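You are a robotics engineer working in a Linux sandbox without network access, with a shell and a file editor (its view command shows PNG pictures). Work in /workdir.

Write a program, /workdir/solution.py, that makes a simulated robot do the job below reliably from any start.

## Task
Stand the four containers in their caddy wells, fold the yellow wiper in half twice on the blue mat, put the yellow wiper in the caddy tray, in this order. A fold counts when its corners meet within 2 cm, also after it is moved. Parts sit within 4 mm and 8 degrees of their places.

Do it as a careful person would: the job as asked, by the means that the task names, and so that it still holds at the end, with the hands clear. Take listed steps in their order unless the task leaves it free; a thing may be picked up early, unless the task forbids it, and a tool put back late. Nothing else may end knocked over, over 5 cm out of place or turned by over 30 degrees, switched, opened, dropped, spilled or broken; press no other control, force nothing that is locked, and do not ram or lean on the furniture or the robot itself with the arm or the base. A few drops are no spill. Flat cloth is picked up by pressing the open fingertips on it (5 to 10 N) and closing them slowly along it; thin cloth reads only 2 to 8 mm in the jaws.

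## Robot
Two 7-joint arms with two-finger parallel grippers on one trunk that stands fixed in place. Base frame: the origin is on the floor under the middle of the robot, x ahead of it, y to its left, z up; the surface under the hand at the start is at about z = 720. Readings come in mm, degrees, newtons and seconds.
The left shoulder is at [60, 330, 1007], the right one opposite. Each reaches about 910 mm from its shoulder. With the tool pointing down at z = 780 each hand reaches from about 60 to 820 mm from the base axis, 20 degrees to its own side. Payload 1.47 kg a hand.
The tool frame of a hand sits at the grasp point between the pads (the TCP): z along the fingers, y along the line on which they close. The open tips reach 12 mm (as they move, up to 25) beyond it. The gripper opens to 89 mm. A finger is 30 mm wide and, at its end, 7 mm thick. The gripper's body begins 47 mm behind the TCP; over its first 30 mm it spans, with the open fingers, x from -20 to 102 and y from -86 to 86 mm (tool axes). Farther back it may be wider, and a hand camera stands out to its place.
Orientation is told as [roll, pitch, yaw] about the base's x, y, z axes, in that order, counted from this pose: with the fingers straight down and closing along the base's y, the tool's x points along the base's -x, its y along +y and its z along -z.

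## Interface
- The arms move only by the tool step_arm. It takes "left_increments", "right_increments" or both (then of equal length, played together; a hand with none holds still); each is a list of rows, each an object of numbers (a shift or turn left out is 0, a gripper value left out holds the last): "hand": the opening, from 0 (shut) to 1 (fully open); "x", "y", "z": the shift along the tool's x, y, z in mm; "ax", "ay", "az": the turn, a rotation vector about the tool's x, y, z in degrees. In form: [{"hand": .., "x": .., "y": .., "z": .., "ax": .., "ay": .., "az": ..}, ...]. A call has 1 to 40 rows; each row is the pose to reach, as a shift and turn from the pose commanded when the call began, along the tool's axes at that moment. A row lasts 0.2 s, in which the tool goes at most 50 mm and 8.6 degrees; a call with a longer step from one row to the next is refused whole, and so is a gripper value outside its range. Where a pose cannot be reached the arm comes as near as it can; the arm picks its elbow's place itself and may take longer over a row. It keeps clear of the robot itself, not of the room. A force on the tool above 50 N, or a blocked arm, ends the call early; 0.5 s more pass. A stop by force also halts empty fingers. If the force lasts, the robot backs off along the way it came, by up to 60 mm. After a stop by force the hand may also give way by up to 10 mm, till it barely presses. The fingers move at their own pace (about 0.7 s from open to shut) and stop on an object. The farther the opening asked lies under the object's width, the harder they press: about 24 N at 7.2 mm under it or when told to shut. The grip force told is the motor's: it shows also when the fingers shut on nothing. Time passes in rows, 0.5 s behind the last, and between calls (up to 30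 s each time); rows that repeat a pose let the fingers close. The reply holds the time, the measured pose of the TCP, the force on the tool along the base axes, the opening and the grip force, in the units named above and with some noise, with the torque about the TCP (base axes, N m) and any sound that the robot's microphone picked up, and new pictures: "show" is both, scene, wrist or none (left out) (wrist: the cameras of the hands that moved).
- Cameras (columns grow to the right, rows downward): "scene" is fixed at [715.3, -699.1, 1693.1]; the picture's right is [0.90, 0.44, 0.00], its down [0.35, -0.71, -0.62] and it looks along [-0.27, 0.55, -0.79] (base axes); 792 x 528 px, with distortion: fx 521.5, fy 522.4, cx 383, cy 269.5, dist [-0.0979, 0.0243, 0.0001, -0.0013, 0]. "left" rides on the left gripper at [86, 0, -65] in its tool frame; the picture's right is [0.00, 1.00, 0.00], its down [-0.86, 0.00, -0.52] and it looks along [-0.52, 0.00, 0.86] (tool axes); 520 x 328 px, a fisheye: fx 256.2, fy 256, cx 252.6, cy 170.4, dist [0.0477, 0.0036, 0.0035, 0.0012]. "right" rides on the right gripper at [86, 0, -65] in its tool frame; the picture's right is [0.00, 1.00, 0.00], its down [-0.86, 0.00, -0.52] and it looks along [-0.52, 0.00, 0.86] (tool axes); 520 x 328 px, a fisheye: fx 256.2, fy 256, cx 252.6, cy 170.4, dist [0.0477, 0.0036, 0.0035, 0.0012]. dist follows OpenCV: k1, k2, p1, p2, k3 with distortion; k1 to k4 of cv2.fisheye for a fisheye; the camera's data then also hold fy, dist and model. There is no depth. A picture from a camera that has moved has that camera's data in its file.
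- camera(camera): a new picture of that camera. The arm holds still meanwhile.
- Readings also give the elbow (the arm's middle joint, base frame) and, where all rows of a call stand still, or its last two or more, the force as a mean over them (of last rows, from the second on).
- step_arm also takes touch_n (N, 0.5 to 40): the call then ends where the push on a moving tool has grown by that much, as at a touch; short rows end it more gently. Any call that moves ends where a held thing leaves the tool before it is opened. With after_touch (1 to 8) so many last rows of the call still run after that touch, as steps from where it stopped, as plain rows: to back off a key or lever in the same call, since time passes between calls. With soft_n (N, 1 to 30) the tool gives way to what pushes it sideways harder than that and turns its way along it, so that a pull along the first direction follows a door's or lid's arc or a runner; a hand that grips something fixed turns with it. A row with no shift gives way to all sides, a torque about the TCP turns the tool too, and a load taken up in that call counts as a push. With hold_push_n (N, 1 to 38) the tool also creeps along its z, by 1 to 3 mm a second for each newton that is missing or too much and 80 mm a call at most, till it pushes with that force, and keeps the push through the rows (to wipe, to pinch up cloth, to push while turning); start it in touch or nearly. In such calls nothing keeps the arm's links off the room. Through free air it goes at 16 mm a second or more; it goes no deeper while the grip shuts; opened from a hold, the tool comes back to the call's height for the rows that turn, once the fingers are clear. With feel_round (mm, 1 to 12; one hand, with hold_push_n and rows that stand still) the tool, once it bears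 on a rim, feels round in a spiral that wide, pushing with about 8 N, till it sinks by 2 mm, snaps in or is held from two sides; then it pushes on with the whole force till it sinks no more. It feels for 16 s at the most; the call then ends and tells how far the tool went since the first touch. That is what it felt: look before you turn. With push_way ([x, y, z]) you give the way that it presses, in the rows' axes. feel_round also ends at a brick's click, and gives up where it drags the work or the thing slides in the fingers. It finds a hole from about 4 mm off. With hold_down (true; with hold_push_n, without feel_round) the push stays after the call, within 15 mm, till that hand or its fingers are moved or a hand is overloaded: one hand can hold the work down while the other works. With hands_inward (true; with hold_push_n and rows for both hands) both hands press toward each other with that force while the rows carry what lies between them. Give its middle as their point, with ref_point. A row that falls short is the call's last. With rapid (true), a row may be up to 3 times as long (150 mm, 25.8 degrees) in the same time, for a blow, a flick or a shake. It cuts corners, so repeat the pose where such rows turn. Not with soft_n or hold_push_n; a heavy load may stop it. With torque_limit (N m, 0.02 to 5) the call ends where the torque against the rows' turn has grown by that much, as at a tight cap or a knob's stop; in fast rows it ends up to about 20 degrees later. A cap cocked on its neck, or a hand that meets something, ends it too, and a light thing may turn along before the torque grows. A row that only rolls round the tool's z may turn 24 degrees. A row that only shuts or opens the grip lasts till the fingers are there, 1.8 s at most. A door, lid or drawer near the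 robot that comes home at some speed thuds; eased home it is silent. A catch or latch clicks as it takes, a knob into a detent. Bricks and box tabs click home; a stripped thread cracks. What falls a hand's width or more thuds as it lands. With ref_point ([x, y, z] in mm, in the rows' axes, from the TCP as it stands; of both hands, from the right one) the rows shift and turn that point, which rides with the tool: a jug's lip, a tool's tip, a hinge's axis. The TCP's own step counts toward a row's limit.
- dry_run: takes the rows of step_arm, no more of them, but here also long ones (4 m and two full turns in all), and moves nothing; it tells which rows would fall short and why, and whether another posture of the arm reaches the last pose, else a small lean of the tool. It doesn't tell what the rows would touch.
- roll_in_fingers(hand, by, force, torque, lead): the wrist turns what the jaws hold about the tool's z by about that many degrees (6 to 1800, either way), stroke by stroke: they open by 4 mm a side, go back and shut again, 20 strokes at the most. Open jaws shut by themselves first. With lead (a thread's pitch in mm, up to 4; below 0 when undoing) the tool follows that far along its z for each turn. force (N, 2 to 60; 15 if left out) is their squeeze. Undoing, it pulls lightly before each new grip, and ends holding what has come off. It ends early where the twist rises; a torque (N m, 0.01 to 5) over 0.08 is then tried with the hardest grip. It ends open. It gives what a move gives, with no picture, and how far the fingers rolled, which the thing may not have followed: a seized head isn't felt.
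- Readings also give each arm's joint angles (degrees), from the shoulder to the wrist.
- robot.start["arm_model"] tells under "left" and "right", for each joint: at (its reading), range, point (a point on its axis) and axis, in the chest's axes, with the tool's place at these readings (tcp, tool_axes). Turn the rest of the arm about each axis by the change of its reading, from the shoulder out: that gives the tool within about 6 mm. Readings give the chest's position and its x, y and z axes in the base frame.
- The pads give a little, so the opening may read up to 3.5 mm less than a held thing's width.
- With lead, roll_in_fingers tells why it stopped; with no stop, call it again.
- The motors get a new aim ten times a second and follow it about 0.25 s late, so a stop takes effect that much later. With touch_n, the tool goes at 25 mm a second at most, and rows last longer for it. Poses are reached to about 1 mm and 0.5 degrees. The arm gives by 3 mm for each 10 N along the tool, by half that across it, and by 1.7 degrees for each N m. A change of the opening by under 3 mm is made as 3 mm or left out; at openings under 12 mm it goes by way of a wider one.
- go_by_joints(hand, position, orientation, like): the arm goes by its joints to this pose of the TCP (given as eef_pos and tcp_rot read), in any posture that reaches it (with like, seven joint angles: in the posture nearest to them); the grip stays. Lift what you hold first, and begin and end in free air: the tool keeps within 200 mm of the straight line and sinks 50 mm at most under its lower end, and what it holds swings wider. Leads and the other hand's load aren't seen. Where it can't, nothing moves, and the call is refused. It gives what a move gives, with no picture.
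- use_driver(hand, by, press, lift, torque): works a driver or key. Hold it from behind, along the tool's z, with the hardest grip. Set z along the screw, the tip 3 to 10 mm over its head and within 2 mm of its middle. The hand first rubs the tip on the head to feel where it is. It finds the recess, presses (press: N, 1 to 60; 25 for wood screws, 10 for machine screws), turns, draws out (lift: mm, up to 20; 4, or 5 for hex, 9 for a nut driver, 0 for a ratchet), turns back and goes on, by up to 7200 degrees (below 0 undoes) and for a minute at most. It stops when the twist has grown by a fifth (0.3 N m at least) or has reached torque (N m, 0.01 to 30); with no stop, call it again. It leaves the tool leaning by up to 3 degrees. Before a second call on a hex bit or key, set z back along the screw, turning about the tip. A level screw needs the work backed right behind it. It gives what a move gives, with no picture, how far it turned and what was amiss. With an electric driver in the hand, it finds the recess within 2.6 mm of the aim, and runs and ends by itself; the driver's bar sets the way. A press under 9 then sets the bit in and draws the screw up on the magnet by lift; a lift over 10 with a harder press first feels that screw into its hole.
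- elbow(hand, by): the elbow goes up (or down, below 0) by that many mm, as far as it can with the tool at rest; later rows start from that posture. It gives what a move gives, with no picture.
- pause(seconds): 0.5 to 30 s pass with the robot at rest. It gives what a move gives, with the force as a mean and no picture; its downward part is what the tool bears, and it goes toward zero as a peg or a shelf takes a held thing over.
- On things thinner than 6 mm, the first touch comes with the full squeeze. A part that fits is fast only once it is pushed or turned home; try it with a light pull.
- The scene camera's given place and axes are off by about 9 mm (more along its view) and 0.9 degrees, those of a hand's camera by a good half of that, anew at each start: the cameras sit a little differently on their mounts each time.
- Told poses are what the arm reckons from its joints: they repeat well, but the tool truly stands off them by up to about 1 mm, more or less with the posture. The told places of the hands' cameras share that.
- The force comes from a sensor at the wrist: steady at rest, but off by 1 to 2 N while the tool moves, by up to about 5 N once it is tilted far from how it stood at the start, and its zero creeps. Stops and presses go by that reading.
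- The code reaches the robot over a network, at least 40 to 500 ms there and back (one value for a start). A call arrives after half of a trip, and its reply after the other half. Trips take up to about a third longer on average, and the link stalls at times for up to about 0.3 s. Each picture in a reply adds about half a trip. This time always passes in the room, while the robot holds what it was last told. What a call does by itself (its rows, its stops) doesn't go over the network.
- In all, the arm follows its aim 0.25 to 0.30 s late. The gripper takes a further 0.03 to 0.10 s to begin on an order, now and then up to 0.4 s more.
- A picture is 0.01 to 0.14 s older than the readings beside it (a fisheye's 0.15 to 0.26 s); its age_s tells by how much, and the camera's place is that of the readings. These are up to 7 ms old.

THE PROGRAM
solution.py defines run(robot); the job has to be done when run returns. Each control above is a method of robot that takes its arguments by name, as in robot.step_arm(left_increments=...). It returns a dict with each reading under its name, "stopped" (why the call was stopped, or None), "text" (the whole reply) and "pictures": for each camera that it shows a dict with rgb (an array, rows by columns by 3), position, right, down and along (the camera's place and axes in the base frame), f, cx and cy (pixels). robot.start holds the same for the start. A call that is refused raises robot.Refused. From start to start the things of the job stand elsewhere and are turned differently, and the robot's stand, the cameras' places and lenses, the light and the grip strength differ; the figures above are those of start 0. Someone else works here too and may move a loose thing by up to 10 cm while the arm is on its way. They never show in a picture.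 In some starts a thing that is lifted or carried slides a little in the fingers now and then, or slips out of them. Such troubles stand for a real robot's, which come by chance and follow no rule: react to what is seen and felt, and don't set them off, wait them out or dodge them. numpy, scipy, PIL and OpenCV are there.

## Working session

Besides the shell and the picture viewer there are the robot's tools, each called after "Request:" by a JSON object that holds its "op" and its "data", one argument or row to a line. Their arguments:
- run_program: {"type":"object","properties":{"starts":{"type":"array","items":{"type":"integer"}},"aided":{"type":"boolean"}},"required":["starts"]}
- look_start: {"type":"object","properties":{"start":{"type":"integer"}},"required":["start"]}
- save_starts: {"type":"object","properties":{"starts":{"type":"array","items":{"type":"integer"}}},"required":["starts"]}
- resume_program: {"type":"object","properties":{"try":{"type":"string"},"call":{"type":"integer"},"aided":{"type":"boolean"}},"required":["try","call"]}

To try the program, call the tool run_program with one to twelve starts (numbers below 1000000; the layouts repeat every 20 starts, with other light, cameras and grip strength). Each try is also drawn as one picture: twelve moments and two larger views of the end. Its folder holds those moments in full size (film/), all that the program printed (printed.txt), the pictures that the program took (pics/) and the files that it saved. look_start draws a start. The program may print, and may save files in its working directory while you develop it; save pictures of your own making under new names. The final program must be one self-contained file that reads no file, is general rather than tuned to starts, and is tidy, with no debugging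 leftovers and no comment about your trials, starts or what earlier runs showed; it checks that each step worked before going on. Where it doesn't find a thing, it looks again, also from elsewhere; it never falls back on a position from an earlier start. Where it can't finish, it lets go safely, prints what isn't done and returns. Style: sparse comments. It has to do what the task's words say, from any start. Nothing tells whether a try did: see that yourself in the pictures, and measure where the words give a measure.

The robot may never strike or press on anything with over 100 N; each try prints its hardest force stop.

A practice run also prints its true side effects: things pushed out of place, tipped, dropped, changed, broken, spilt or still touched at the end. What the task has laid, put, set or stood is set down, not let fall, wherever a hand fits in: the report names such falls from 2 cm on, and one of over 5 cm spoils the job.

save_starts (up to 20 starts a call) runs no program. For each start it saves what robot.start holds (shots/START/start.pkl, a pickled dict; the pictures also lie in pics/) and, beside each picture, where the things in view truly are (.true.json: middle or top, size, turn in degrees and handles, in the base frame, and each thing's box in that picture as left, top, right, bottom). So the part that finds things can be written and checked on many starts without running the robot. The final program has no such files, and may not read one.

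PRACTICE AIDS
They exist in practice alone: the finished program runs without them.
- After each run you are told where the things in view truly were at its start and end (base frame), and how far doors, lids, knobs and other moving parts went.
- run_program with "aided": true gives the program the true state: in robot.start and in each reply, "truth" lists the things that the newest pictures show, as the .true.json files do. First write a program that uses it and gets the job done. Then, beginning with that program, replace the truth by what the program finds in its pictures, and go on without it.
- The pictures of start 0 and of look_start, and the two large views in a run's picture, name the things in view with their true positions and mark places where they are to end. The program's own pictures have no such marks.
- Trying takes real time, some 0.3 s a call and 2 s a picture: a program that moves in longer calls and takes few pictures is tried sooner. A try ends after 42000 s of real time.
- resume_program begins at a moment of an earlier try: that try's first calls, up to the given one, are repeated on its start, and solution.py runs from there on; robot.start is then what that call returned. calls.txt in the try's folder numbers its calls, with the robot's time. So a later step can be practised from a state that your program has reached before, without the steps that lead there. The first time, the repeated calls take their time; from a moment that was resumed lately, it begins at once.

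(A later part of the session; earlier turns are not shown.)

```bash
cd /workdir && sed -n 341,672p src/p3_bench.py
```

```text
        if not self.holds(hand, container):
            raise Trouble(f"the {container.name} is not in the fingers")
        self.gripped, self.slid = self.bands(hand, container), 0

    def pick(self, hand, container):
        grasp = self.aim(hand, container)
        self.arms.go({hand: grasp._replace(z=self.arms.pose(hand).z)})
        self.close_on(hand, container, grasp)

    def route(self, hand, container, goal, heights):
        """The lowest and shortest clear way to a pose over the goal, as poses to pass."""
        start, obstacles = self.arms.pose(hand), self.bench.obstacles(container)
        load = container._replace(grasp=container.grasp + self.slid)
        yaws = np.array([start.yaw, wound(hand, goal).yaw])
        ends = np.array([start[:2], goal[:2]])
        vias = plane_grid([self.bench.middle, ends[:, 1].mean()], (180, np.ptp(ends[:, 1]) / 2 + 120), 30.0).reshape(-1, 2)
        vias = np.vstack([ends.mean(0), vias[np.argsort(norm(vias - ends[0]) + norm(vias - ends[1]))[:280]]])
        for levels in sorted(itertools.combinations_with_replacement(heights + load.grasp, 2), key=max):
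            first, last = (Pose(*p, z, yaw) for p, z, yaw in zip(ends, levels, yaws))
            if not (reachable(hand, first, 4) and reachable(hand, last, 4)):
                continue
            tight = self.bench.clearance([first, last], 2 * container.radius, obstacles, load).min()
            for via, turn in itertools.product(vias, (0.5, 1, 0)):
                corners = first, Pose(*via, last.z, first.yaw + turn * (last.yaw - first.yaw)), last
                poses = np.vstack([np.linspace(a, b, 16) for a, b in zip(corners, corners[1:])])
                if reachable(hand, corners[1], 4) and self.bench.clearance(
                        poses, 2 * container.radius, obstacles, load).min() > np.clip(tight - 2, 3, 14):
                    return corners
        raise Trouble(f"there is no clear way for the {container.name}")

    def carry(self, hand, container, goal, heights):
        way = self.route(hand, container, goal, heights)
        note("  route", np.round(way).tolist())  #D
        for pose, speed in zip(way, (80, 160, 160)):
            self.arms.go({hand: pose}, speed=speed)
            self.bench.standing[container] = np.array(pose[:2])
            if not self.holds(hand, container) or pose is way[0] and self.sag(hand, container) > self.slid + 12:
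                raise Trouble(f"the {container.name} slipped")
        self.slid = self.sag(hand, container)

    def free_spot(self, hand, container):
        """A clear place on the mat, near the hand, where the right hand can take the container."""
        bench, here = self.bench, np.array(self.arms.pose(hand)[:2])
        obstacles = bench.obstacles(container)
        spots = plane_grid([bench.middle - 30, 0], (135, 330), 15.0).reshape(-1, 2)
        room = norm(spots[:, None] - obstacles[:, :2]).min(1) - container.radius
        room[bench.in_tray(spots)] = 0
        cost = norm(spots - here) + 0.5 * spots[:, 1] + 8 * np.maximum(70 - room, 0)
        for k in np.argsort(cost):
            taken = self.best_grasp("right", container, spots[k], 270) if room[k] > 20 else None
            if taken and taken[1] > 15 and reach_margin("right", taken[0]._replace(z=TRAVEL_Z)) > 30:
                put = self.best_grasp(hand, container, spots[k], self.arms.pose(hand).yaw)
                if put and put[1] > 15:
                    return put[0]
        raise Trouble("there is no free place on the mat")

    def let_go(self, hand, container):
        self.arms.grip([hand], self.opening(container) - 8)
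        self.arms.rise([hand], TRAVEL_Z, speed=150)

    def set_down(self, hand, container, heights):
        goal = self.free_spot(hand, container)
        self.carry(hand, container, goal, heights)
        if self.arms.pose(hand).z > goal.z + self.slid + 50:
            self.arms.move({hand: goal._replace(z=goal.z + self.slid + 45)}, speed=100)
        self.arms.feel_down(hand, goal.z - 12, 3)
        note("  set", bool(self.arms.state["stopped"]), self.arms.pose(hand).z - goal.z, self.arms.read(hand, "force"))  #D
        self.let_go(hand, container)

    def seat_pose(self, container):
        bench = self.bench
        poses = [Pose(*bench.well(container), CADDY_FLOOR + container.grasp, bench.caddy[2] + yaw) for yaw in (270, 90)]
        gaps = bench.clearance(poses, self.opening(container) - 8, bench.obstacles(container))
        return poses[int(gaps[0] < min(gaps[1], 8))]

    def insert(self, container):
        """Lower the held container into its well; tells whether it went down to the floor."""
        arms = self.arms
        for _ in range(3):
            caddy, seat = self.bench.caddy, self.seat_pose(container)
            self.carry("right", container, seat, OVER_WELLS)
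            if self.slid > 4:
                return False
            arms.go({"right": seat._replace(z=seat.z + 55)}, speed=100, rest=2)
            if not self.bench.check_caddy(self.bench.look("right")):
                return False
            if self.bench.caddy is caddy:
                break
        arms.feel_down("right", seat.z + 36, 3, 25)
        arms.move({"right": seat._replace(z=arms.pose("right").z)})
        arms.move({"right": seat._replace(z=seat.z - 5)}, speed=14, touch_n=4)
        note("  down", bool(arms.state["stopped"]), np.array(arms.pose("right")) - seat, arms.read("right", "force"))  #D
        for radius in (4, 8, None):
            if not self.holds("right", container):
                raise Trouble(f"the {container.name} slipped")
            short = arms.pose("right").z - seat.z
            if short < 14 or short - self.sag("right", container) < 14:
                return True
            if radius:
                arms.send({"right": [{"z": 0.0}] * 2}, hold_push_n=8, feel_round=radius)
                note("  feel", np.array(arms.pose("right")) - seat, arms.state["text"][-300:])  #D
        return False

    def raising(self, container, middle, angle):
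        """Poses that take a lying container with a slanted hand, turn it upright and set it down."""
        ground = self.bench.ground(middle)
        length = min(0.57 * container.height, 62) + 31 - container.radius
        take = Pose(*(middle + heading(angle) * (length - container.height / 2)), ground + 31, angle, 45)
        high = take._replace(z=ground + length + 30)
        return [take, high, high._replace(pitch=0), high._replace(pitch=-45), take._replace(z=ground + length, pitch=-45)]

    def raisers(self, container, middle, angle, slack=0):
        """The hands that can stand a container up from this place, and have not tried that twice before."""
        bench, poses = self.bench, self.raising(container, middle, angle)
        hands = [h for h in HANDS if np.sum(norm(self.raised_at[h] - middle) < 40 + slack) < 2
                 and all(reachable(h, p, 30 + slack, 125 - slack / 2) for p in poses + [poses[0]._replace(z=TRAVEL_Z)])]
        has_room = (hands and not bench.in_tray(middle, -60 - slack) and bench.on_mat(np.array(poses[0][:2]), 40 + slack)
                    and min(wrist(p)[0] for p in poses) > 200 + slack
                    and bench.clearance(poses, JAW_SPAN, bench.obstacles(container)).min() > 15 + slack)
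        return sorted(hands, key=lambda h: -min(reach_margin(h, p) for p in poses)) if has_room else []

    def lying_grasps(self, container):
        """The hands and poses that take a lying container from above and the gaps that they keep, the best first."""
        bench, options = self.bench, []
        (middle, angle), (foot, axis) = bench.lying[container], bench.rest(container)
        lengths = np.minimum(container.height / 2 + np.array([0, -20, 20]), container.body - 15)
        for hand, length, turn, lean in itertools.product(HANDS, lengths, (0, 180), (0, -25, 25)):
            x, y, z = foot + length * axis
            pose = Pose(x, y, max(z + 3, bench.ground(middle) + 28), angle + turn)
            pose = within_reach(hand, tilted(pose, lean * heading(angle)), 178)
            if reachable(hand, pose, 0) and abs(pose.roll) < 17 and abs(pose.pitch) < 30 and wrist(pose)[0] > 170:
                options.append((hand, pose._replace(z=pose.z + 0.4 * abs(pose.roll) + 0.27 * abs(pose.pitch))))
        gaps = self.gaps([p for _, p in options], container) if options else []
        if max(gaps, default=-100) < -45:
            raise Trouble(f"the {container.name} lies out of reach")
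        ease = [0.02 * min(reach_margin(h, p), 150) - abs(p.roll) - 0.3 * abs(p.pitch) - 0.15 * norm(fingertips(p)[:2] - middle)
                for h, p in options]
        return [(*options[k], gaps[k]) for k in np.argsort(-np.minimum(gaps, 15) - ease) if gaps[k] > min(max(gaps), 5) - 10]

    def leaning_grasp(self, container):
        """The right hand's pose along the axis of a container at the wells, and the gap that it keeps."""
        foot, axis = self.bench.rest(container)
        lean = -np.degrees(np.arccos(axis[2])) * unit(axis[:2])
        poses = [Pose(*(foot + container.grasp * axis), *tilted(Pose(0, 0, 0, yaw), lean)[3:]) for yaw in range(0, 360, 10)]
        poses = [p for p in poses if reachable("right", p, turn=130)]
        if not poses:
            raise Trouble(f"the {container.name} leans out of reach")
        gaps = self.gaps(poses, container)
        best = np.argmax(np.minimum(gaps, 22) - [0.2 * abs(p.roll) + 0.02 * abs(wrist_turn("right", p)) for p in poses])
        return poses[best], gaps[best]

    def lift_out(self, container):
        """Draw a container that stands or leans at the wells out along its axis, and stand it on the mat."""
        bench, arms = self.bench, self.arms
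        grasp, axis = self.leaning_grasp(container)[0], bench.rest(container)[1]
        back = Pose(*(grasp[:3] + 60 * axis), *grasp[3:])
        over = within_reach("right", back._replace(z=HIGH_TRAVEL_Z))
        arms.park(["left"])
        arms.rise(["right"], HIGH_TRAVEL_Z)
        for pose in (over, within_reach("right", back)):
            arms.go({"right": pose}, speed=150, opening=self.opening(container))
        self.close_on("right", container, grasp)
        bench.seated.discard(container)
        bench.propped.pop(container, None)
        bench.standing[container] = np.array(over[:2])
        if axis is not UP:
            for pose in (within_reach("right", back), over, over._replace(x=min(over.x, 740), pitch=0, roll=0)):
                arms.go({"right": pose}, speed=80)
        self.set_down("right", container, OVER_WELLS)

    def look_at_lying(self, container):
        """Look at a lying container from over it till two looks agree."""
        bench, views = self.bench, []
        for _ in range(3):
            (middle, angle), (hand, grasp, _) = bench.lying[container], self.lying_grasps(container)[0]
            over = within_reach(hand, grasp._replace(x=min(grasp.x, bench.middle + 170), z=TRAVEL_Z))
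            self.arms.park([OTHER[hand]])
            views.append(bench.look_from({hand: over})[hand])
            if not bench.note_lying(views[-2:], container, middle):
                break
            seen, heads = bench.lying[container]
            if norm(seen - middle) < 18 and abs(wrap(heads - angle)) < 15:
                return
        raise Trouble(f"the {container.name} does not lie where it was seen")

    def is_hemmed_in(self, container):
        if container in self.bench.lying:
            return self.lying_grasps(container)[0][2] < 2
        return container in self.bench.propped and self.leaning_grasp(container)[1] < 2

    def clear_round(self, container):
        """Take those containers out of their wells again that keep the hand from a fallen one."""
        bench = self.bench
        foot, axis = bench.rest(container)
        distances = {c: norm(bench.well(c) - (foot + axis * container.height / 2)[:2]) for c in bench.seated}
        for other in sorted(distances, key=distances.get):
            if distances[other] < 125 and self.is_hemmed_in(container):
                note("  CLEAR", other.name, distances[other])  #D
                self.lift_out(other)
                self.search(container)

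    def take_lying(self, hand, container, grasp):
        self.arms.park([OTHER[hand]])
        self.arms.rise([hand], grasp.z + 150)
        self.arms.go({hand: within_reach(hand, grasp._replace(z=grasp.z + 150))}, opening=self.opening(container))
        self.arms.go({hand: grasp._replace(z=grasp.z + 70)}, speed=120)
        self.arms.feel_down(hand, grasp.z, 5, 25)
        self.arms.grip([hand], 2 * container.radius - 9)
        if not self.holds(hand, container):
            raise Trouble(f"the {container.name} is not in the fingers")

    def lay_for_raising(self, container):
        """Move a lying container to where a slanted hand has room for it."""
        bench, grasps = self.bench, self.lying_grasps(container)
        middle, angle = bench.lying[container]
        spots = plane_grid([bench.middle, 0], (150, 510), 20.0).reshape(-1, 2)
        room = norm(spots[:, None] - bench.obstacles(container)[:, :2]).min(1)
        cost = norm(spots - middle) + 12 * np.maximum(95 - room, 0) + 2 * np.abs(spots[:, 0] - bench.middle)
        spots = [spots[k] for k in np.argsort(cost) if room[k] > 60]
        tilt = np.degrees(np.arcsin(bench.rest(container)[1][2]))
        for (hand, grasp, _), slack, spot, heads in itertools.product(grasps[:12], (10, 0), spots, (90, 270, 135, 225, 180)):
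            pitch = np.clip(grasp.pitch + tilt * heading(grasp.yaw - angle)[0], -30, 30)
            goal = Pose(*(spot + turned(grasp[:2] - middle, heads - angle)), grasp.z + MAT_Z - bench.ground(middle),
                        grasp.yaw + heads - angle, pitch, grasp.roll)
            if (reachable(hand, goal) and reachable(hand, goal._replace(z=TRAVEL_Z))
                    and self.raisers(container, spot, heads, slack)
                    and bench.clearance([goal], JAW_SPAN, bench.obstacles(container))[0] > 15):
                break
        else:
            raise Trouble(f"there is no room to stand the {container.name} up")
        note("  LAY", hand, np.array(grasp), _, np.array(goal), slack)  #D
        self.take_lying(hand, container, grasp)
        high = grasp.z + 150
        for pose in (self.arms.pose(hand)._replace(z=high), goal._replace(z=high), goal._replace(z=goal.z + 25)):
            self.arms.go({hand: within_reach(hand, pose, 170)}, speed=130)
        self.arms.feel_down(hand, MAT_Z + 24, 3)
        self.let_go(hand, container)
        bench.propped.pop(container, None)
        bench.lying[container] = spot, heads

    def stand_up(self, container):
        bench, arms = self.bench, self.arms
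        if container in bench.propped:
            self.lay_for_raising(container)
        for _ in range(3):
            self.look_at_lying(container)
            if hands := self.raisers(container, *bench.lying[container]):
                break
            self.lay_for_raising(container)
        else:
            raise Trouble(f"the {container.name} cannot be stood up")
        hand = hands[0]
        self.raised_at[hand] = np.vstack([self.raised_at[hand], bench.lying[container][0]])
        take, *turn, put = self.raising(container, *bench.lying[container])
        self.take_lying(hand, container, take)
        for pose in turn:
            arms.go({hand: pose}, speed=80)
        arms.feel_down(hand, put.z - 10, 3)
        arms.grip([hand], self.opening(container))
        arms.move({hand: Pose(*(put[:2] - 60 * heading(put.yaw)), put.z + 60, *put[3:])}, speed=80)
        arms.park([hand])
        del bench.lying[container]
        bench.standing[container] = put[:2] + (31 - container.radius) * heading(put.yaw)

    def stand(self, container):
        bench = self.bench
        if container in bench.propped:
            self.lift_out(container)
        if self.choose_hand(container)[1] == "left":
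            self.pick("left", container)
            self.set_down("left", container, OVER_MAT)
        self.pick("right", container)
        if self.insert(container):
            self.let_go("right", container)
            bench.standing.pop(container)
            bench.seated.add(container)
        else:
            note("TROUBLE not inserted", container.name)  #D
            self.set_down("right", container, OVER_WELLS)
        # Feeling for the well may have dragged the caddy along.
        if norm(self.arms.pose("right")[:2] - bench.well(container)) > 2.5:
            bench.look_at_caddy()

    def confirm(self):
        """Look at the wells, from a second side too where a container does not show."""
        bench = self.bench
        doubtful = set(bench.seated)
        for spot, yaw in (((0, 10), 270), ((20, -40), 90), ((190, 0), 180)):
            view = bench.look_at_caddy(spot, yaw)
            doubtful = {c for c in doubtful if not self.is_seated(view, c)}
            if not doubtful:
                break
        bench.seated -= doubtful

    def empty_hands(self):
        """Set down what a hand still holds, where it is, and come clear."""
        arms = self.arms
        for hand in HANDS:
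            if arms.width(hand) > 15 and arms.read(hand, "gripper_force") > 5:
                arms.feel_down(hand, MAT_Z + 28, 3, 25)
            arms.grip([hand], min(arms.width(hand) + 18, JAW_SPAN))
        arms.rise(HANDS, TRAVEL_Z, speed=100)

    def run(self):
        bench, tries = self.bench, self.tries
        while True:
            left = [c for c in CONTAINERS if c not in bench.seated and tries[c] < CONTAINER_TRIES]
            if not left:
                self.confirm()
                self.lost = {c for c in CONTAINERS if c not in bench.seated and tries[c] < CONTAINER_TRIES}
                if not self.lost:
                    return
                continue
            container = left[0]
            try:
                for container in [c for c in left if c in self.lost]:
                    self.search(container)
                    self.lost.remove(container)
                container = max(left, key=self.urgency)
                note("STAND", container.name, self.arms.state["t"])  #D
                self.clear_round(container)
                if container in bench.lying:
                    self.stand_up(container)
                if container in bench.standing:
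                    self.stand(container)
                tries[container] += 1
            except Trouble as trouble:
                note("TROUBLE", str(trouble)[:90], np.array(self.arms.pose("left")), np.array(self.arms.pose("right")), self.arms.state["t"])  #D
                tries[container] += 1
                self.lost.update(left if tries[container] % 3 == 0 else [container])
                self.empty_hands()
                self.arms.park(HANDS)
```

```bash
cd /workdir && sed -n 1,340p src/p4_cloth.py
```

```text
# ---------------------------------------------------------------- the wiper

NARROW_OPENING, PINCH_OPENING, WIDE_OPENING = 38.0, 44.0, 80.0
HANG_HEIGHT, BUNDLE_RADIUS, DIAGONAL = 312.0, 56.0, 325.0
# Near a corner's tip the fingers gather all the layers that lie there, a narrow pinch farther in only the top one.
TIP_DEPTH, TOP_LAYER_DEPTH = 18.0, 44.0
SPREAD_ROUNDS, FOLD_TRIES = 24, 14
# What the jaws read on a ridge that is surely one layer, on any clean ridge of one layer, and on one of two layers.
TOP_LAYER, ONE_LAYER, TWO_LAYERS = (1.8, 3.05), (1.7, 3.8), (3.3, 8.6)

# The fingertips of both hands, on a line that runs from the right to the left one. `left` and `right` are the yaws
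# counted from that line, so that 0 and 180 have the cameras face each other; `lean` tips the fingers across the line
# and `splay` toward each other.
Pair = namedtuple("Pair", "x y line gap height left right lean splay", defaults=(0.0, 0.0))

# A place to take the wiper: `out` points away from the cloth, `belief` is how likely it is one of its own corners.
Hold = namedtuple("Hold", "tip out depth belief")


def pair_poses(pair):
    poses = {}
    for hand in HANDS:
        out = SIDE[hand] * heading(pair.line)
        upright = over_mat(pair[:2] + pair.gap / 2 * out, pair.height, pair.line + getattr(pair, hand))
        poses[hand] = tilted(upright, pair.lean * heading(pair.line - 90) - pair.splay * out)
    return poses


def pair_of(left, right):
    middle, across = (fingertips(left) + fingertips(right)) / 2, (fingertips(left) - fingertips(right))[:2]
    line = wrap(bearing(across) - 90) + 90
    return Pair(*middle[:2], line, norm(across), middle[2] - MAT_Z, left.yaw - line, right.yaw - line)


def shifted(pair, ahead, **changes):
    """The pair, moved across its line."""
    x, y = np.array(pair[:2]) + ahead * heading(pair.line - 90)
    return pair._replace(x=x, y=y, **changes)


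def splay_for(gap):
    return 0.3 * max(236 - gap, 0)


def hands_apart(poses):
    """Whether two upright hands, each taken as four discs, keep clear of each other and of the other arm."""
    for hand, other in itertools.permutations(HANDS):
        arm = np.linspace(SHOULDER[other][:2], poses[other][:2], 20)
        if norm(arm - poses[hand][:2]).min() < 0.6 * (arm_span(other, poses[other]) - 350):
            return False
    centres, radii = np.array([(0, 0), (-68, 0), (0, 62), (0, -62)]), np.array([60, 44, 30, 30])
    left, right = (pose[:2] + turned(centres, pose.yaw) for pose in poses.values())
    return (norm(left[:, None] - right) > radii[:, None] + radii).all()


class Wiper:
    """Looks at the wiper and handles it with one hand or both."""

    def __init__(self, bench):
        self.bench, self.arms = bench, bench.arms
        self.spot = bench.heap.mean(0) if len(bench.heap) else np.array([bench.middle, 0.0])
        self.near_edge = bench.middle - MAT_DEPTH / 2
        bench.heap = np.zeros((0, 2))

    @property
    def lane(self):
        """The y at which the open wiper lies clear of the caddy."""
        return max(0.0, self.bench.obstacles()[:, 1].max() + 224)

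    def look(self, hands=HANDS):
        """The wiper's outline, from over its middle."""
        elsewhere = [np.array([self.bench.middle - 30, y]) for y in (-250, 300, 30)]
        for attempt in range(7):
            options = [(h, view_pose(self.spot, 400 + 10 * attempt, yaw)) for h in hands for yaw in (180, 150, 210)]
            hand, pose = max(options, key=lambda o: min(reach_margin(*o), 40) - 0.1 * abs(o[1].yaw - 180) - SIDE[o[0]])
            self.make_room([OTHER[hand]], self.spot[1])
            view = self.bench.look_from({hand: within_reach(hand, pose)})[hand]
            try:
                outline = Outline(view, self.spot, self.near_edge, self.bench.ground(self.spot) + 2)
            except Trouble:
                if not elsewhere:
                    raise
                self.spot = elsewhere.pop()
                continue
            shift, self.spot = norm(outline.middle - self.spot), outline.middle
            show(outline)  #D
            if shift < 90 and (outline.shown(outline.points, 3).all() or attempt > 2):
                return outline
        raise Trouble("the wiper cannot be seen whole")

    def make_room(self, hands, y):
        """Take these hands well to their own sides of y."""
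        aside = {h: self.arms.pose(h)._replace(x=400, y=y + 350 * SIDE[h], z=980, pitch=0, roll=0) for h in hands
                 if SIDE[h] * (self.arms.pose(h).y - y) < 330}
        self.arms.rise(aside, TRAVEL_Z)
        if aside:
            self.arms.move({h: p._replace(yaw=azimuth(h, p) + 180 + np.clip(wrist_turn(h, p), -110, 110))
                            for h, p in aside.items()}, speed=240)

    def held(self, hand):
        return 0.7 < self.arms.width(hand) < 16

    def can_touch(self, hand, pose, opening=PINCH_OPENING):
        bench = self.bench
        return (reachable(hand, pose, 8, 150) and pose.x > self.near_edge + 8
                and bench.clearance([pose], opening, bench.obstacles())[0] > 4)

    def can_take(self, pair):
        return all(self.can_touch(h, pose) for h, pose in pair_poses(pair).items())

    def reach_down(self, poses, opening, travel=TRAVEL_Z):
        """Bring the fingertips to poses just over the wiper, from above."""
        arms = self.arms
        over = {h: p._replace(z=travel) for h, p in poses.items()}
        if len(poses) == 2:
            pair = pair_of(*over.values())
            over = pair_poses(pair._replace(gap=max(pair.gap, 250)))
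        arms.rise(poses, travel)
        arms.raise_elbows()
        arms.go({h: within_reach(h, p) for h, p in over.items()}, opening=opening, speed=240)
        arms.raise_elbows()
        arms.go({h: p._replace(z=p.z + 45) for h, p in poses.items()})
        arms.go(poses, speed=90)

    def press(self, hands, push):
        """Close the fingers slowly, pressing them down with this force."""
        arms, options = self.arms, {"hold_push_n": push} if push else {}
        for _ in range(3):
            start = max(arms.width(h) for h in hands)
            ramp = np.r_[[start] * 4, np.arange(start - 7, 13, -7), 0]
            if not arms.send({h: [{"hand": min(float(w) / JAW_SPAN, 1.0)} for w in ramp] for h in hands}, **options):
                break
        if min(arms.read(h, "gripper_force") for h in hands) < 12:
            arms.grip(hands, 0)
        note("  press", {h: (arms.width(h), float(arms.pose(h).z)) for h in hands})  #D

    def pinch(self, poses, opening=PINCH_OPENING, push=8):
        self.reach_down(poses, opening)
        self.press(poses, push)
        if not all(self.held(h) for h in poses):
            raise Trouble("the fingers gathered no cloth")

    def reads(self, hands, widths):
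        return all(widths[0] < self.arms.width(h) < widths[1] for h in hands)

    def unpinch(self, hands, opening=PINCH_OPENING):
        """Open the fingers while pressing them down, which draws the ridge flat again."""
        ramp = np.r_[np.arange(14, opening, 7), opening + 5, opening + 5] / JAW_SPAN
        self.arms.send({h: [{"hand": min(float(w), 1.0)} for w in ramp] for h in hands}, hold_push_n=7)
        for z in (765, 790):
            self.arms.rise(hands, z)

    def draw(self, hand, poses, speed=80.0):
        """Move one hand through these poses, holding the wiper."""
        for pose in poses:
            self.arms.go({hand: within_reach(hand, pose)}, speed=speed)
            if not self.held(hand):
                raise Trouble("the wiper slipped out")

    def pair(self):
        return pair_of(*(self.arms.pose(h) for h in HANDS))

    def sweep(self, pairs, speed=110.0, hands=HANDS):
        """Move the hands through these places, holding the wiper."""
        tracks = {h: [] for h in hands}
        for a, b in zip(np.array(pairs), np.array(pairs[1:])):
            way = Pair(*(b - a))
            turn = max(abs(way.line + way.left), abs(way.line + way.right), abs(way.line)) + norm(way[-2:])
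            steps = int(np.ceil(max(norm([way.x, way.y, way.gap, way.height]) / (0.2 * speed), turn / 6, 1)))
            for share in np.linspace(0, 1, steps + 1)[1:]:
                for hand in hands:
                    tracks[hand].append(within_reach(hand, pair_poses(Pair(*(a + (b - a) * share)))[hand]))
        self.spot = np.array(pairs[-1][:2])
        if self.arms.play(tracks) or not all(self.held(h) for h in hands):
            raise Trouble("the wiper slipped out")
        if any(norm(self.arms.read(h, "eef_pos") - tracks[h][-1][:3]) > 14 for h in hands):
            raise Trouble("the hands fell short")

    def over_the_edge(self, hang, low):
        """The way down in front of the bench and back over its edge, which wipes out hems and pleats."""
        back = hang._replace(x=self.near_edge - 45, line=90, lean=-22)
        return [back, back._replace(height=low), shifted(back, 150, height=min(low, 70))]

    def release(self, hands, opening=22.0):
        self.arms.grip(hands, opening)
        self.arms.rise(hands, TRAVEL_Z)

    def let_go(self):
        """Draw whatever is still held down onto the mat and open the hands."""
        arms = self.arms
        holding = [h for h in HANDS if self.held(h) and arms.pose(h).z > 790]
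        free = [h for h in HANDS if h not in holding]
        if free:
            self.release(free, PINCH_OPENING)
        if holding:
            poses = {h: arms.pose(h) for h in holding}
            middle = np.mean([fingertips(p) for p in poses.values()], 0)
            shift = np.array([min(self.bench.middle, 560), self.lane + 60]) - middle[:2]
            shift = shift * min(1, (middle[2] - MAT_Z) / max(norm(shift), 1))
            self.make_room(free, middle[1] + shift[1] / 2)
            arms.move({h: within_reach(h, Pose(*(p[:2] + shift), 765, *p[3:])) for h, p in poses.items()}, speed=110)
            self.spot = middle[:2] + shift / 2
            self.release(holding, PINCH_OPENING)
        arms.park(HANDS)


class Spreading:
    """Lays the wiper out hand over hand.

    Hung from one corner and any other place and then drawn onto the mat, it trails a neighbouring corner.
    The hand at the first corner keeps its hold while the other one takes that second corner.
    """

    def __init__(self, wiper):
        self.wiper, self.arms, self.bench = wiper, wiper.arms, wiper.bench
        self.chance = np.random.default_rng(0)
        self.holding = {}
        self.passes = self.span = 0
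        self.crumpled, self.flapped = True, False

    @staticmethod
    def holds(outline, depth):
        """The tips of the outline, and places along it that are no corner."""
        points = outline.points
        found = [Hold(c.tip, bearing(-c.legs.sum(0)), depth if c.quality > 0.5 else TIP_DEPTH,
                      c.quality + 0.4 * (c.tip[0] < points[:, 0].min() + 25)) for c in outline.corners()]
        normals = bearing((np.roll(points, -20, 0) - np.roll(points, 20, 0)).T) - 90
        return found + [Hold(p, out, 24, 0.0) for p, out in zip(points[::30], normals[::30])
                        if outline.at(outline.depth, [p - 24 * heading(out)])[0] > 17]

    def grips(self, hand, hold):
        """The poses in which this hand can take a hold, with its camera over the cloth."""
        spot = hold.tip - hold.depth * heading(hold.out)
        poses = (wound(hand, over_mat(spot, 8, hold.out + turn)) for turn in (0, 20, -20, 40, -40))
        return (pose for pose in poses if self.wiper.can_touch(hand, pose) and self.has_room(hand, pose))

    def has_room(self, hand, pose):
        if not self.holding:
            return True
        held = self.arms.pose(OTHER[hand])
        span = np.subtract(pose[:2], held[:2])
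        return norm(span) > 145 and SIDE[hand] * span[1] > 0 and hands_apart({hand: pose, OTHER[hand]: held})

    def first_holds(self, outline, known):
        """Hands and holds: those known to be good, then the sides of a crumpled wiper or the tips of any other."""
        def worth(hold):
            return (-np.sign(hold.belief) if self.crumpled else min(hold.belief, 0.9)) + 0.1 * self.chance.normal()

        holds = sorted(self.holds(outline, TOP_LAYER_DEPTH), key=worth, reverse=True)
        return [(hand, hold) for hold in known + holds for hand in HANDS]

    def next_holds(self, outline, anchor):
        """The free hand and its holds, first the one that is most likely the corner next to the held one."""
        held = self.arms.pose(anchor)[:2]

        def worth(hold):
            distance = norm(hold.tip - held)
            return hold.belief - max(distance - 340, 0) / 80 - max(250 - distance, 0) / 300 + 0.04 * self.chance.normal()

        holds = self.holds(outline, TOP_LAYER_DEPTH if self.span > DIAGONAL else TIP_DEPTH)
        return [(OTHER[anchor], hold) for hold in sorted(holds, key=worth, reverse=True)]

    def gather(self, hand, hold):
        """Pinch a single layer: wider where the fingers get too little, narrower and farther in where they get too much."""
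        wiper, arms, pose = self.wiper, self.arms, next(self.grips(hand, hold))
        depth, opening = hold.depth, PINCH_OPENING if hold.depth < TOP_LAYER_DEPTH else NARROW_OPENING
        for attempt in range(4):
            spot = Pose(*(hold.tip - depth * heading(hold.out)), *pose[2:])
            if not attempt:
                wiper.reach_down({hand: spot}, opening, 840 if self.holding else TRAVEL_Z)
            elif wiper.can_touch(hand, spot) and self.has_room(hand, spot):
                arms.move({hand: arms.pose(hand)._replace(z=spot.z)})
                wiper.unpinch([hand])
                arms.go({hand: spot._replace(z=785)}, opening=opening)
                arms.go({hand: spot}, speed=90)
            else:
                break
            wiper.press([hand], 7)
            arms.move({hand: spot._replace(z=spot.z + 22)}, speed=60)
            note("  lifted", depth, arms.width(hand), opening)  #D
            if wiper.reads([hand], TOP_LAYER) or self.crumpled and wiper.held(hand):
                break
            if arms.width(hand) < np.mean(TOP_LAYER):
                depth, opening = depth + 3, opening + 6
            else:
                depth, opening = max(depth + 11, TOP_LAYER_DEPTH), min(opening - 2, NARROW_OPENING)
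        if not wiper.held(hand):
            raise Trouble("the fingers gathered no cloth")
        return wiper.reads([hand], TOP_LAYER)

    def take(self, options):
        """Take the first of these holds that is within reach."""
        hand, hold = next(((h, hold) for h, hold in options if any(self.grips(h, hold))), (None, None))
        if hand is None:
            raise Trouble("the wiper cannot be taken where it lies")
        note("  HOLD", hand, hold.tip, hold.out, float(hold.belief), "depth", hold.depth, "true", nearest_true(hold.tip))  #D
        if not self.holding:
            self.arms.park([OTHER[hand]])
        belief = (hold.belief + 0.1) * (1 if self.gather(hand, hold) else 0.25)
        self.holding = {hand: belief, **{h: 0.3 * earlier for h, earlier in self.holding.items()}}
        self.crumpled = False

    def stretch(self, pair):
        """Draw the hands apart till the cloth between them is taut."""
        def pull():
            return (self.arms.read("right", "force") - self.arms.read("left", "force"))[:2] @ heading(pair.line) / 2
        slack = pull()
        while pull() - slack < 0.9 and pair.gap < 385:
            wider = pair._replace(gap=pair.gap + (6 if 245 < pair.gap < 285 else 10))
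            self.wiper.sweep([pair, wider], 60)
            pair = wider
        note("  stretch", pair.gap, pull(), slack)  #D
        return pair._replace(gap=pair.gap - 7)

    def hang(self):
        """Lift the wiper so that it hangs free, and taut where both hands hold it."""
        wiper = self.wiper
        hang = Pair(wiper.near_edge / 2 + 280, wiper.lane + 80, 90, 260, HANG_HEIGHT, 0, 180)
        newest = next(iter(self.holding))
        if len(self.holding) == 1:
            self.arms.park([OTHER[newest]])
            wiper.draw(newest, [self.arms.pose(newest)._replace(z=MAT_Z + 400), pair_poses(hang)[newest]], 150)
            return hang
        take = wiper.pair()
        gap, inward = take.gap - 15, getattr(hang, newest)
        high = take._replace(x=np.clip(take.x, 400, 560), height=190, gap=gap, splay=splay_for(gap))
        if self.flapped:
            hang = hang._replace(left=185, right=0)
        hang = hang._replace(gap=gap, splay=high.splay, **{newest: np.clip(getattr(take, newest), inward - 40, inward + 40)})
        wiper.sweep([take, take._replace(height=50, splay=high.splay), high, hang], 130)
        return self.stretch(hang)

    def lay(self, hang, anchor):
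        """Draw the hanging wiper over the bench's edge onto the mat."""
        wiper = self.wiper
        right = wiper.lane + (55 if anchor == "right" else max(140 - hang.gap, -85))
        start = hang._replace(y=right + hang.gap / 2, splay=splay_for(hang.gap))
        end = start._replace(x=min(wiper.near_edge + 325, 725 - np.clip(hang.gap - 280, 0, 70)), height=20)
```

```bash
cd /workdir && sed -n 341,660p src/p4_cloth.py; cat dev/m2.py
```

```text
        if "right" not in self.holding:
            start, end = start._replace(y=start.y - 270), end._replace(y=end.y - 40)
        self.arms.raise_elbows(self.holding)
        wiper.sweep([hang, *wiper.over_the_edge(start, 120), end], hands=self.holding)
        wiper.spot = np.array(shifted(end, -135)[:2])
        return end

    def put_down(self, hand, end):
        """Let go of a hold, brushing it outward so that it comes to lie flat."""
        self.arms.grip([hand], 11 + self.arms.width(hand))
        clear = pair_poses(shifted(end, 24, gap=end.gap + 48, height=12))[hand]
        self.arms.move({hand: within_reach(hand, clear)}, speed=40)
        self.wiper.release([hand], 34)
        del self.holding[hand]

    def draw_aside(self, anchor):
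        """Swing the trailing end toward the free hand, and leave the cloth slack.

        An edge that was held at both ends lies folded over as a flap; turning the held corner inward undoes that fold.
        """
        side, tip = SIDE[anchor], fingertips(self.arms.pose(anchor))[:2]
        way, yaw = np.clip(self.wiper.lane + 350 - tip[1], 40, 170), 180 + side * (60 if self.flapped else -125)
        out, slack = (over_mat(tip + [x, side * y], 20, yaw) for x, y in ((-15, way), (-27, way - 17)))
        self.wiper.draw(anchor, [out, tilted(slack, (0, -22 * (anchor == "left")))])

    def look_beside(self, anchor):
        wiper, hand = self.wiper, OTHER[anchor]
        spot = np.array([max(wiper.near_edge + 160, 420), self.arms.pose(anchor).y - 240 * SIDE[anchor]])
        self.arms.raise_elbows()
        view = self.bench.look_from({hand: within_reach(hand, view_pose(spot, 400, 180))})[hand]
        outline = Outline(view, spot, wiper.near_edge)
        show(outline)  #D
        return outline

    @staticmethod
    def crossing(outline, length):
        """The pair at both sides of the wiper, this far from its near edge; None unless that edge lies whole."""
        tips = sorted((c.tip for c in outline.corners() if c.quality > 0.4), key=lambda tip: tip[0])[:2]
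        if len(tips) < 2 or abs(norm(tips[0] - tips[1]) - CLOTH + 3) > 10:
            return None
        ends = []
        for tip, way in zip(sorted(tips, key=lambda tip: -tip[1]), (-1, 1)):
            side = np.roll(outline.points, -norm(outline.points - tip).argmin(), 0)[::way]
            ends.append(side[np.argmax(norm(side - tip) > length - 1)])
        left, right = ends
        return Pair(*(left + right) / 2, bearing(left - right), norm(left - right) - 28, 8, 180, 180)

    def midline(self, outline):
        """The pair at both ends of the middle line, if the wiper lies flat to well beyond it."""
        take, beyond = (self.crossing(outline, length) for length in (CLOTH / 2, 205))
        if take: note("  midline?", self.crossing(outline, 1).gap + 28, take.gap + 28, beyond.gap + 28, np.array(take))  #D
        flat = take and all(CLOTH - short < pair.gap + 28 < CLOTH + 4 for pair, short in ((take, 18), (beyond, 23)))
        return take if flat and self.wiper.can_take(take) else None

    def hemline(self, outline):
        take = self.crossing(outline, CLOTH / 8)
        wide = take and take.gap > 235 and outline.mask.sum() > 0.6 * CLOTH ** 2
        return take if wide and self.wiper.can_take(take) else None

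    def turn_over(self, take):
        """Lift the wiper along its near edge, so that it hangs without pleats, and lay it out from there."""
        wiper = self.wiper
        wiper.pinch(pair_poses(take))
        self.holding = dict.fromkeys(HANDS, 1.0)
        hang = take._replace(x=take.x + 40, line=90, gap=CLOTH - 30, height=275)
        wiper.sweep([wiper.pair(), take._replace(gap=hang.gap, height=50), hang])
        peek("turn hang")  #D
        self.lay(hang, "left")
        self.holding = {}
        wiper.release(HANDS, 34)

    def hand_over(self):
        """Lay the wiper out from the new hold, and keep only the better hold unless a whole edge has come to lie."""
        hang, anchor = self.hang(), max(self.holding, key=self.holding.get)
        peek("hang")  #D
        end, self.span, self.flapped = self.lay(hang, anchor), hang.gap, False
        if len(self.holding) == 2:
            self.put_down(OTHER[anchor], end)
            if 185 < end.gap < 300:
                outline = self.look_beside(anchor)
                self.flapped = end.gap < 255 and outline.depth.max() > 85
                note("  FLAP", self.flapped, outline.depth.max(), bool(self.hemline(outline)))  #D
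                if self.hemline(outline):
                    self.put_down(anchor, end)
        if self.holding:
            self.draw_aside(anchor)

    def round(self, known):
        """Take a new hold and lay the wiper out again, unless it is ready to be folded."""
        if self.holding:
            self.passes += 1
            if self.passes > 6:
                raise Trouble("a pleat does not come out")
            anchor, = self.holding
            outline = self.look_beside(anchor)
            note("  BULK", outline.depth.max())  #D
            if outline.depth.max() > BUNDLE_RADIUS:
                self.take(self.next_holds(outline, anchor))
            elif self.passes > 1 and self.wiper.reads([anchor], TOP_LAYER):
                # What is rolled up between two hands unrolls when it hangs from one.
                self.passes = 0
            else:
                raise Trouble("the wiper lies in a bundle")
        else:
            outline, self.passes = self.wiper.look(), 0
            if take := self.midline(outline):
                return take
            if take := self.hemline(outline):
                return self.turn_over(take)
            self.take(self.first_holds(outline, known))
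        return self.hand_over()

    def run(self, known):
        """Spread the wiper, beginning with a known hold if there is one; gives the pair that takes it for the first fold."""
        self.holding = {}
        for count in range(SPREAD_ROUNDS):
            note("ROUND", count, "t", self.arms.state["t"], self.holding); time_up(self.arms.state["t"] + (0 if count else 150))  #D
            try:
                if take := self.round([] if count else known):
                    return take
            except Trouble as trouble:
                note("TROUBLE", str(trouble), self.arms.state["t"]); dump(self.arms)  #D
                print(f"Taking the wiper anew, since {trouble}.")
                self.holding = {}
                self.wiper.let_go()
        raise Trouble("the wiper does not lie flat")


class Folding:
    """Folds the wiper in half by lifting it at both ends of the fold line and laying the halves down together."""

    def __init__(self, wiper):
        self.wiper, self.arms = wiper, wiper.arms

    def gather(self, take, opening, push, widths):
        """Pinch the fold line, and again if a ridge has jammed in the fingers or lacks a layer."""
        wiper = self.wiper
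        wiper.pinch(pair_poses(take), opening, push)
        for change in (-4, 2):
            if not wiper.reads(HANDS, widths):
                wiper.unpinch(HANDS, opening)
                wiper.pinch(pair_poses(take), opening + change, push)

    def first(self, take):
        """Leaves a strip that points away from the robot, with the fold on its right."""
        wiper = self.wiper
        self.gather(take, PINCH_OPENING, 8, ONE_LAYER)
        hang = take._replace(height=158, gap=CLOTH - 30)
        wiper.sweep([wiper.pair(), hang], 80)
        peek("fold hang")  #D
        radius, pivot = 228, max(wiper.lane - 20, wiper.near_edge - 320)
        high, low, _ = wiper.over_the_edge(hang._replace(y=pivot + radius), 55)
        arc = [Pair(*((low.x, pivot) + radius * heading(line)), line, *low[3:]) for line in np.linspace(90, 12, 14)]
        end = shifted(arc[-1], 50, height=12, lean=-25)
        wiper.sweep([hang, high, low], 120)
        wiper.sweep([*arc, end], 90)
        wiper.release(HANDS)
        wiper.spot = np.array(shifted(end, -62)[:2])

    def strip_middle(self):
        """The pair at both ends of the line across the strip's middle."""
        outline = self.wiper.look()
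        middle, turn, size = outline.rectangle()
        flaw = np.abs((np.abs(turned(outline.points - middle, -turn)) - size / 2).max(1)).max()
        spans("strip flaw %.1f" % flaw, turn, None, False)  #D
        if np.any(np.abs(size - [CLOTH, CLOTH / 2 - 2]) > 8) or flaw > 8:
            raise Trouble("the first fold is uneven")
        return Pair(*(middle - 2 * heading(turn + 90)), turn + 90, 114, 3, 180, 0, splay=1)

    def second(self):
        """Leaves a packet with the new fold on its far side. A wide pinch takes both layers alike."""
        wiper, take = self.wiper, self.strip_middle()
        variant()  #D
        self.gather(take, WIDE_OPENING, 6, TWO_LAYERS)
        wiper.bench.look("left"); spans("pinched v%d" % _D["n"], take.line - 90, take[:2], False)  #D
        hang = take._replace(height=150, splay=4)
        high, low, _ = wiper.over_the_edge(hang._replace(y=wiper.lane + 40), 55)
        laid = [shifted(low, ahead, height=13, lean=-30) for ahead in (130, 260)]
        wiper.sweep([take, hang, high, low, shifted(low, 70), *laid], 80)
        wiper.release(HANDS)
        wiper.spot = np.array(shifted(laid[-1], -50)[:2])


class Packet:
    """The twice folded wiper. Its diagonal runs from the closed corner to the tip, where the four loose ones lie."""

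    def __init__(self, wiper):
        self.wiper, self.arms, self.bench = wiper, wiper.arms, wiper.bench
        self.diagonal = 135.0
        self.outline = self.tip = self.stagger = None

    def is_square(self):
        self.outline = outline = self.wiper.look()
        _, turn, size = outline.rectangle()
        self.diagonal += wrap(turn + 45 - self.diagonal, 90)
        self.tip = outline.tips(self.diagonal).mean(0)
        inside = self.tip - 30 * heading(self.diagonal)
        width = sum(np.median(outline.extent(inside, self.diagonal + way, [-6, 0, 6])) for way in (-45, 135))
        self.stagger = max(width - CLOTH / 2 + 4, 0)
        note("  PACKET size", size, "stagger", self.stagger, "heel", norm(np.subtract(*outline.tips(self.diagonal + 90))), "diagonal", self.diagonal, "true", stack3(self))  #D
        return np.all(np.abs(size - CLOTH / 2) < 14)

    def at_tip(self, depth, height):
        return over_mat(self.tip - depth * heading(self.diagonal), height, self.diagonal)

    def measure(self, hand):
        """How far the corners are fanned out, seen from above, and how far one stands up, seen from low down."""
        bench, out, ground = self.bench, heading(self.diagonal), self.bench.ground(self.tip) + 1
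        self.wiper.make_room([OTHER[hand]], self.tip[1])
        poses = view_pose(self.tip - 22 * out, 175, self.diagonal), view_pose(self.tip - 165 * out, 80, self.diagonal, -25)
        above, low = (bench.look_from({hand: within_reach(hand, pose)}, rise=False)[hand] for pose in poses)
        self.arms.rise([hand], 800)
        top, side = (Outline(v, self.tip, self.wiper.near_edge, ground, palest) for v, palest in ((above, 0.2), (low, 0.14)))
        tips = top.tips(self.diagonal)
        self.tip = tips.mean(0)
        seen = side.extent(low.origin[:2], self.diagonal, np.arange(-24, 25, 2)).max(initial=1)
        curl = (1 - ((tips - low.origin[:2]) @ out).max() / seen) * (low.origin[2] - ground)
        spread = norm(tips[0] - tips[1])
        fan = max(spread, self.stagger, spread / 2 + top.setback(self.tip, self.diagonal))
        note("  MEASURE v%d fan" % _D["n"], spread, "curl", curl, "back", top.setback(self.tip, self.diagonal), "true", stack3(self))  #D
        return fan if top.is_plain(self.tip, self.diagonal) else np.inf, abs(curl)

    def smooth(self):
        """Stroke corners that stand up down toward the tip."""
        for depth, height, speed in ((36, 50, 200), (36, 11, 90), (8, 8, 40)):
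            self.arms.go({"left": self.at_tip(depth, height)._replace(yaw=self.diagonal + 90)}, speed=speed, opening=0)
        self.arms.send({"left": [{"z": 0.0}] * 8}, hold_push_n=1.8)
        self.arms.rise(["left"], 800)

    def tidy(self):
        """Bring the four corners together; tells whether they meet."""
        fan, curl = self.measure("left")
        for limit in (9, 12):
            if curl > limit and fan < 16:
                self.smooth()
                fan, curl = self.measure("left")
        return np.hypot(fan, curl) < 20

    def store(self):
        """Draw the wiper by its closed corner low over the rim into the tray; tells whether it lies there folded."""
        wiper, bench = self.wiper, self.bench
        spot = self.outline.tips(self.diagonal + 180).mean(0) + 13 * heading(self.diagonal)
        wiper.make_room(["left"], spot[1])
        bench.look_at_caddy()
        wiper.pinch({"right": over_mat(spot, 6, self.diagonal)}, 70, 4)
        wiper.draw("right", [over_mat(spot, 30, self.diagonal)], 50)
        for goal in bench.caddy[:2] + turned([(-45, 190), (-40, -20), (-10, -58), (36, -72)], bench.caddy[2]):
            way, track = bearing(spot - goal), []
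            spots = np.linspace(spot, goal, int(norm(goal - spot) / 14) + 2)
            for spot in spots[1:]:
                self.diagonal += np.degrees(norm(spots[1] - spots[0]) / 125) * np.sin(np.radians(way - self.diagonal))
                track.append(within_reach("right", tilted(over_mat(spot, 36, self.diagonal), (12, 0)), 180))
            wiper.spot = spot + 85 * heading(self.diagonal)
            if self.arms.play({"right": track}) or not wiper.held("right"):
                raise Trouble("the wiper slipped out")
        wiper.draw("right", [track[-1]._replace(z=track[-1].z - 24)], 40)
        wiper.release(["right"], 40)
        return self.is_square() and bench.in_tray(self.outline.points, -4).all() and np.hypot(*self.measure("right")) < 17.5


def fold_and_store(bench):
    """Tells whether the wiper lies folded in the tray; a fold that has not come out is shaken open and made again."""
    wiper = Wiper(bench)
    spreading, folding, loose = Spreading(wiper), Folding(wiper), []
    for _ in range(FOLD_TRIES):
        try:
            take = spreading.run(loose)
            note("FLAT", wiper.arms.state["t"])  #D
            folding.first(take)
            folding.second()
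            packet = Packet(wiper)
            if packet.is_square() and packet.tidy() and packet.is_square() and packet.store() and go_on():
                return True
            note("REDO", wiper.arms.state["t"])  #D
            loose = [Hold(packet.tip + 66 * heading(packet.diagonal - 135), packet.diagonal, 50, 0.0)]
        except Trouble as trouble:
            note("TROUBLE", str(trouble), wiper.arms.state["t"]); dump(wiper.arms)  #D
            print(f"Trying again, since {trouble}.")
            loose = []
            wiper.let_go()
    return False


# ---------------------------------------------------------------- the job

def do_job(bench, to_do):
    """Work off the steps in their order, striking each from the list once it is seen to be done."""
    for shift in (0, 70, -40, 130):
        try:
            bench.survey(shift)
            break
        except Trouble as trouble:
            print(f"Looking again, since {trouble}.")
    else:
        raise Trouble("the mat and the caddy were not found")
    containers = Containers(bench)
    containers.run()
    save_bench(bench); note("CLOTH", len(bench.seated), bench.arms.state["t"], bench.middle, bench.caddy)  #D
    for container in bench.seated:
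        del to_do[container]
    if len(bench.seated) == len(CONTAINERS) and fold_and_store(bench):
        del to_do["wiper"]
        containers.confirm()
        to_do.update({c: f"the {c.name} has left its well" for c in CONTAINERS if c not in bench.seated})


def run(robot):
    bench = Bench(robot)
    to_do = {c: f"the {c.name} does not stand in its well" for c in CONTAINERS}
    to_do["wiper"] = "the wiper does not lie folded in the tray"
    try:
        do_job(bench, to_do)
    except (Trouble, robot.Refused) as trouble:
        print(f"Giving up, since {trouble}.")
        Containers(bench).empty_hands()
    bench.arms.park(HANDS)
    note("RESULT", not to_do, bench.arms.state["t"])  #D
    print("Not done: " + "; ".join(to_do.values()) + "." if to_do else "Done.")
SPREAD_ROUNDS, FOLD_TRIES, FOLDS_WANTED, TIME_CAP, VARIANTS = 24, 14, 3, 1350, [6]
_run = run
def run(robot):
    try:
        _run(robot)
    except TimeUp:
        note("RESULT timeup")
    except Exception as t:
        import traceback; note("CRASH", traceback.format_exc()[-900:])
    note("wall", time.time() - _D["t0"])
```

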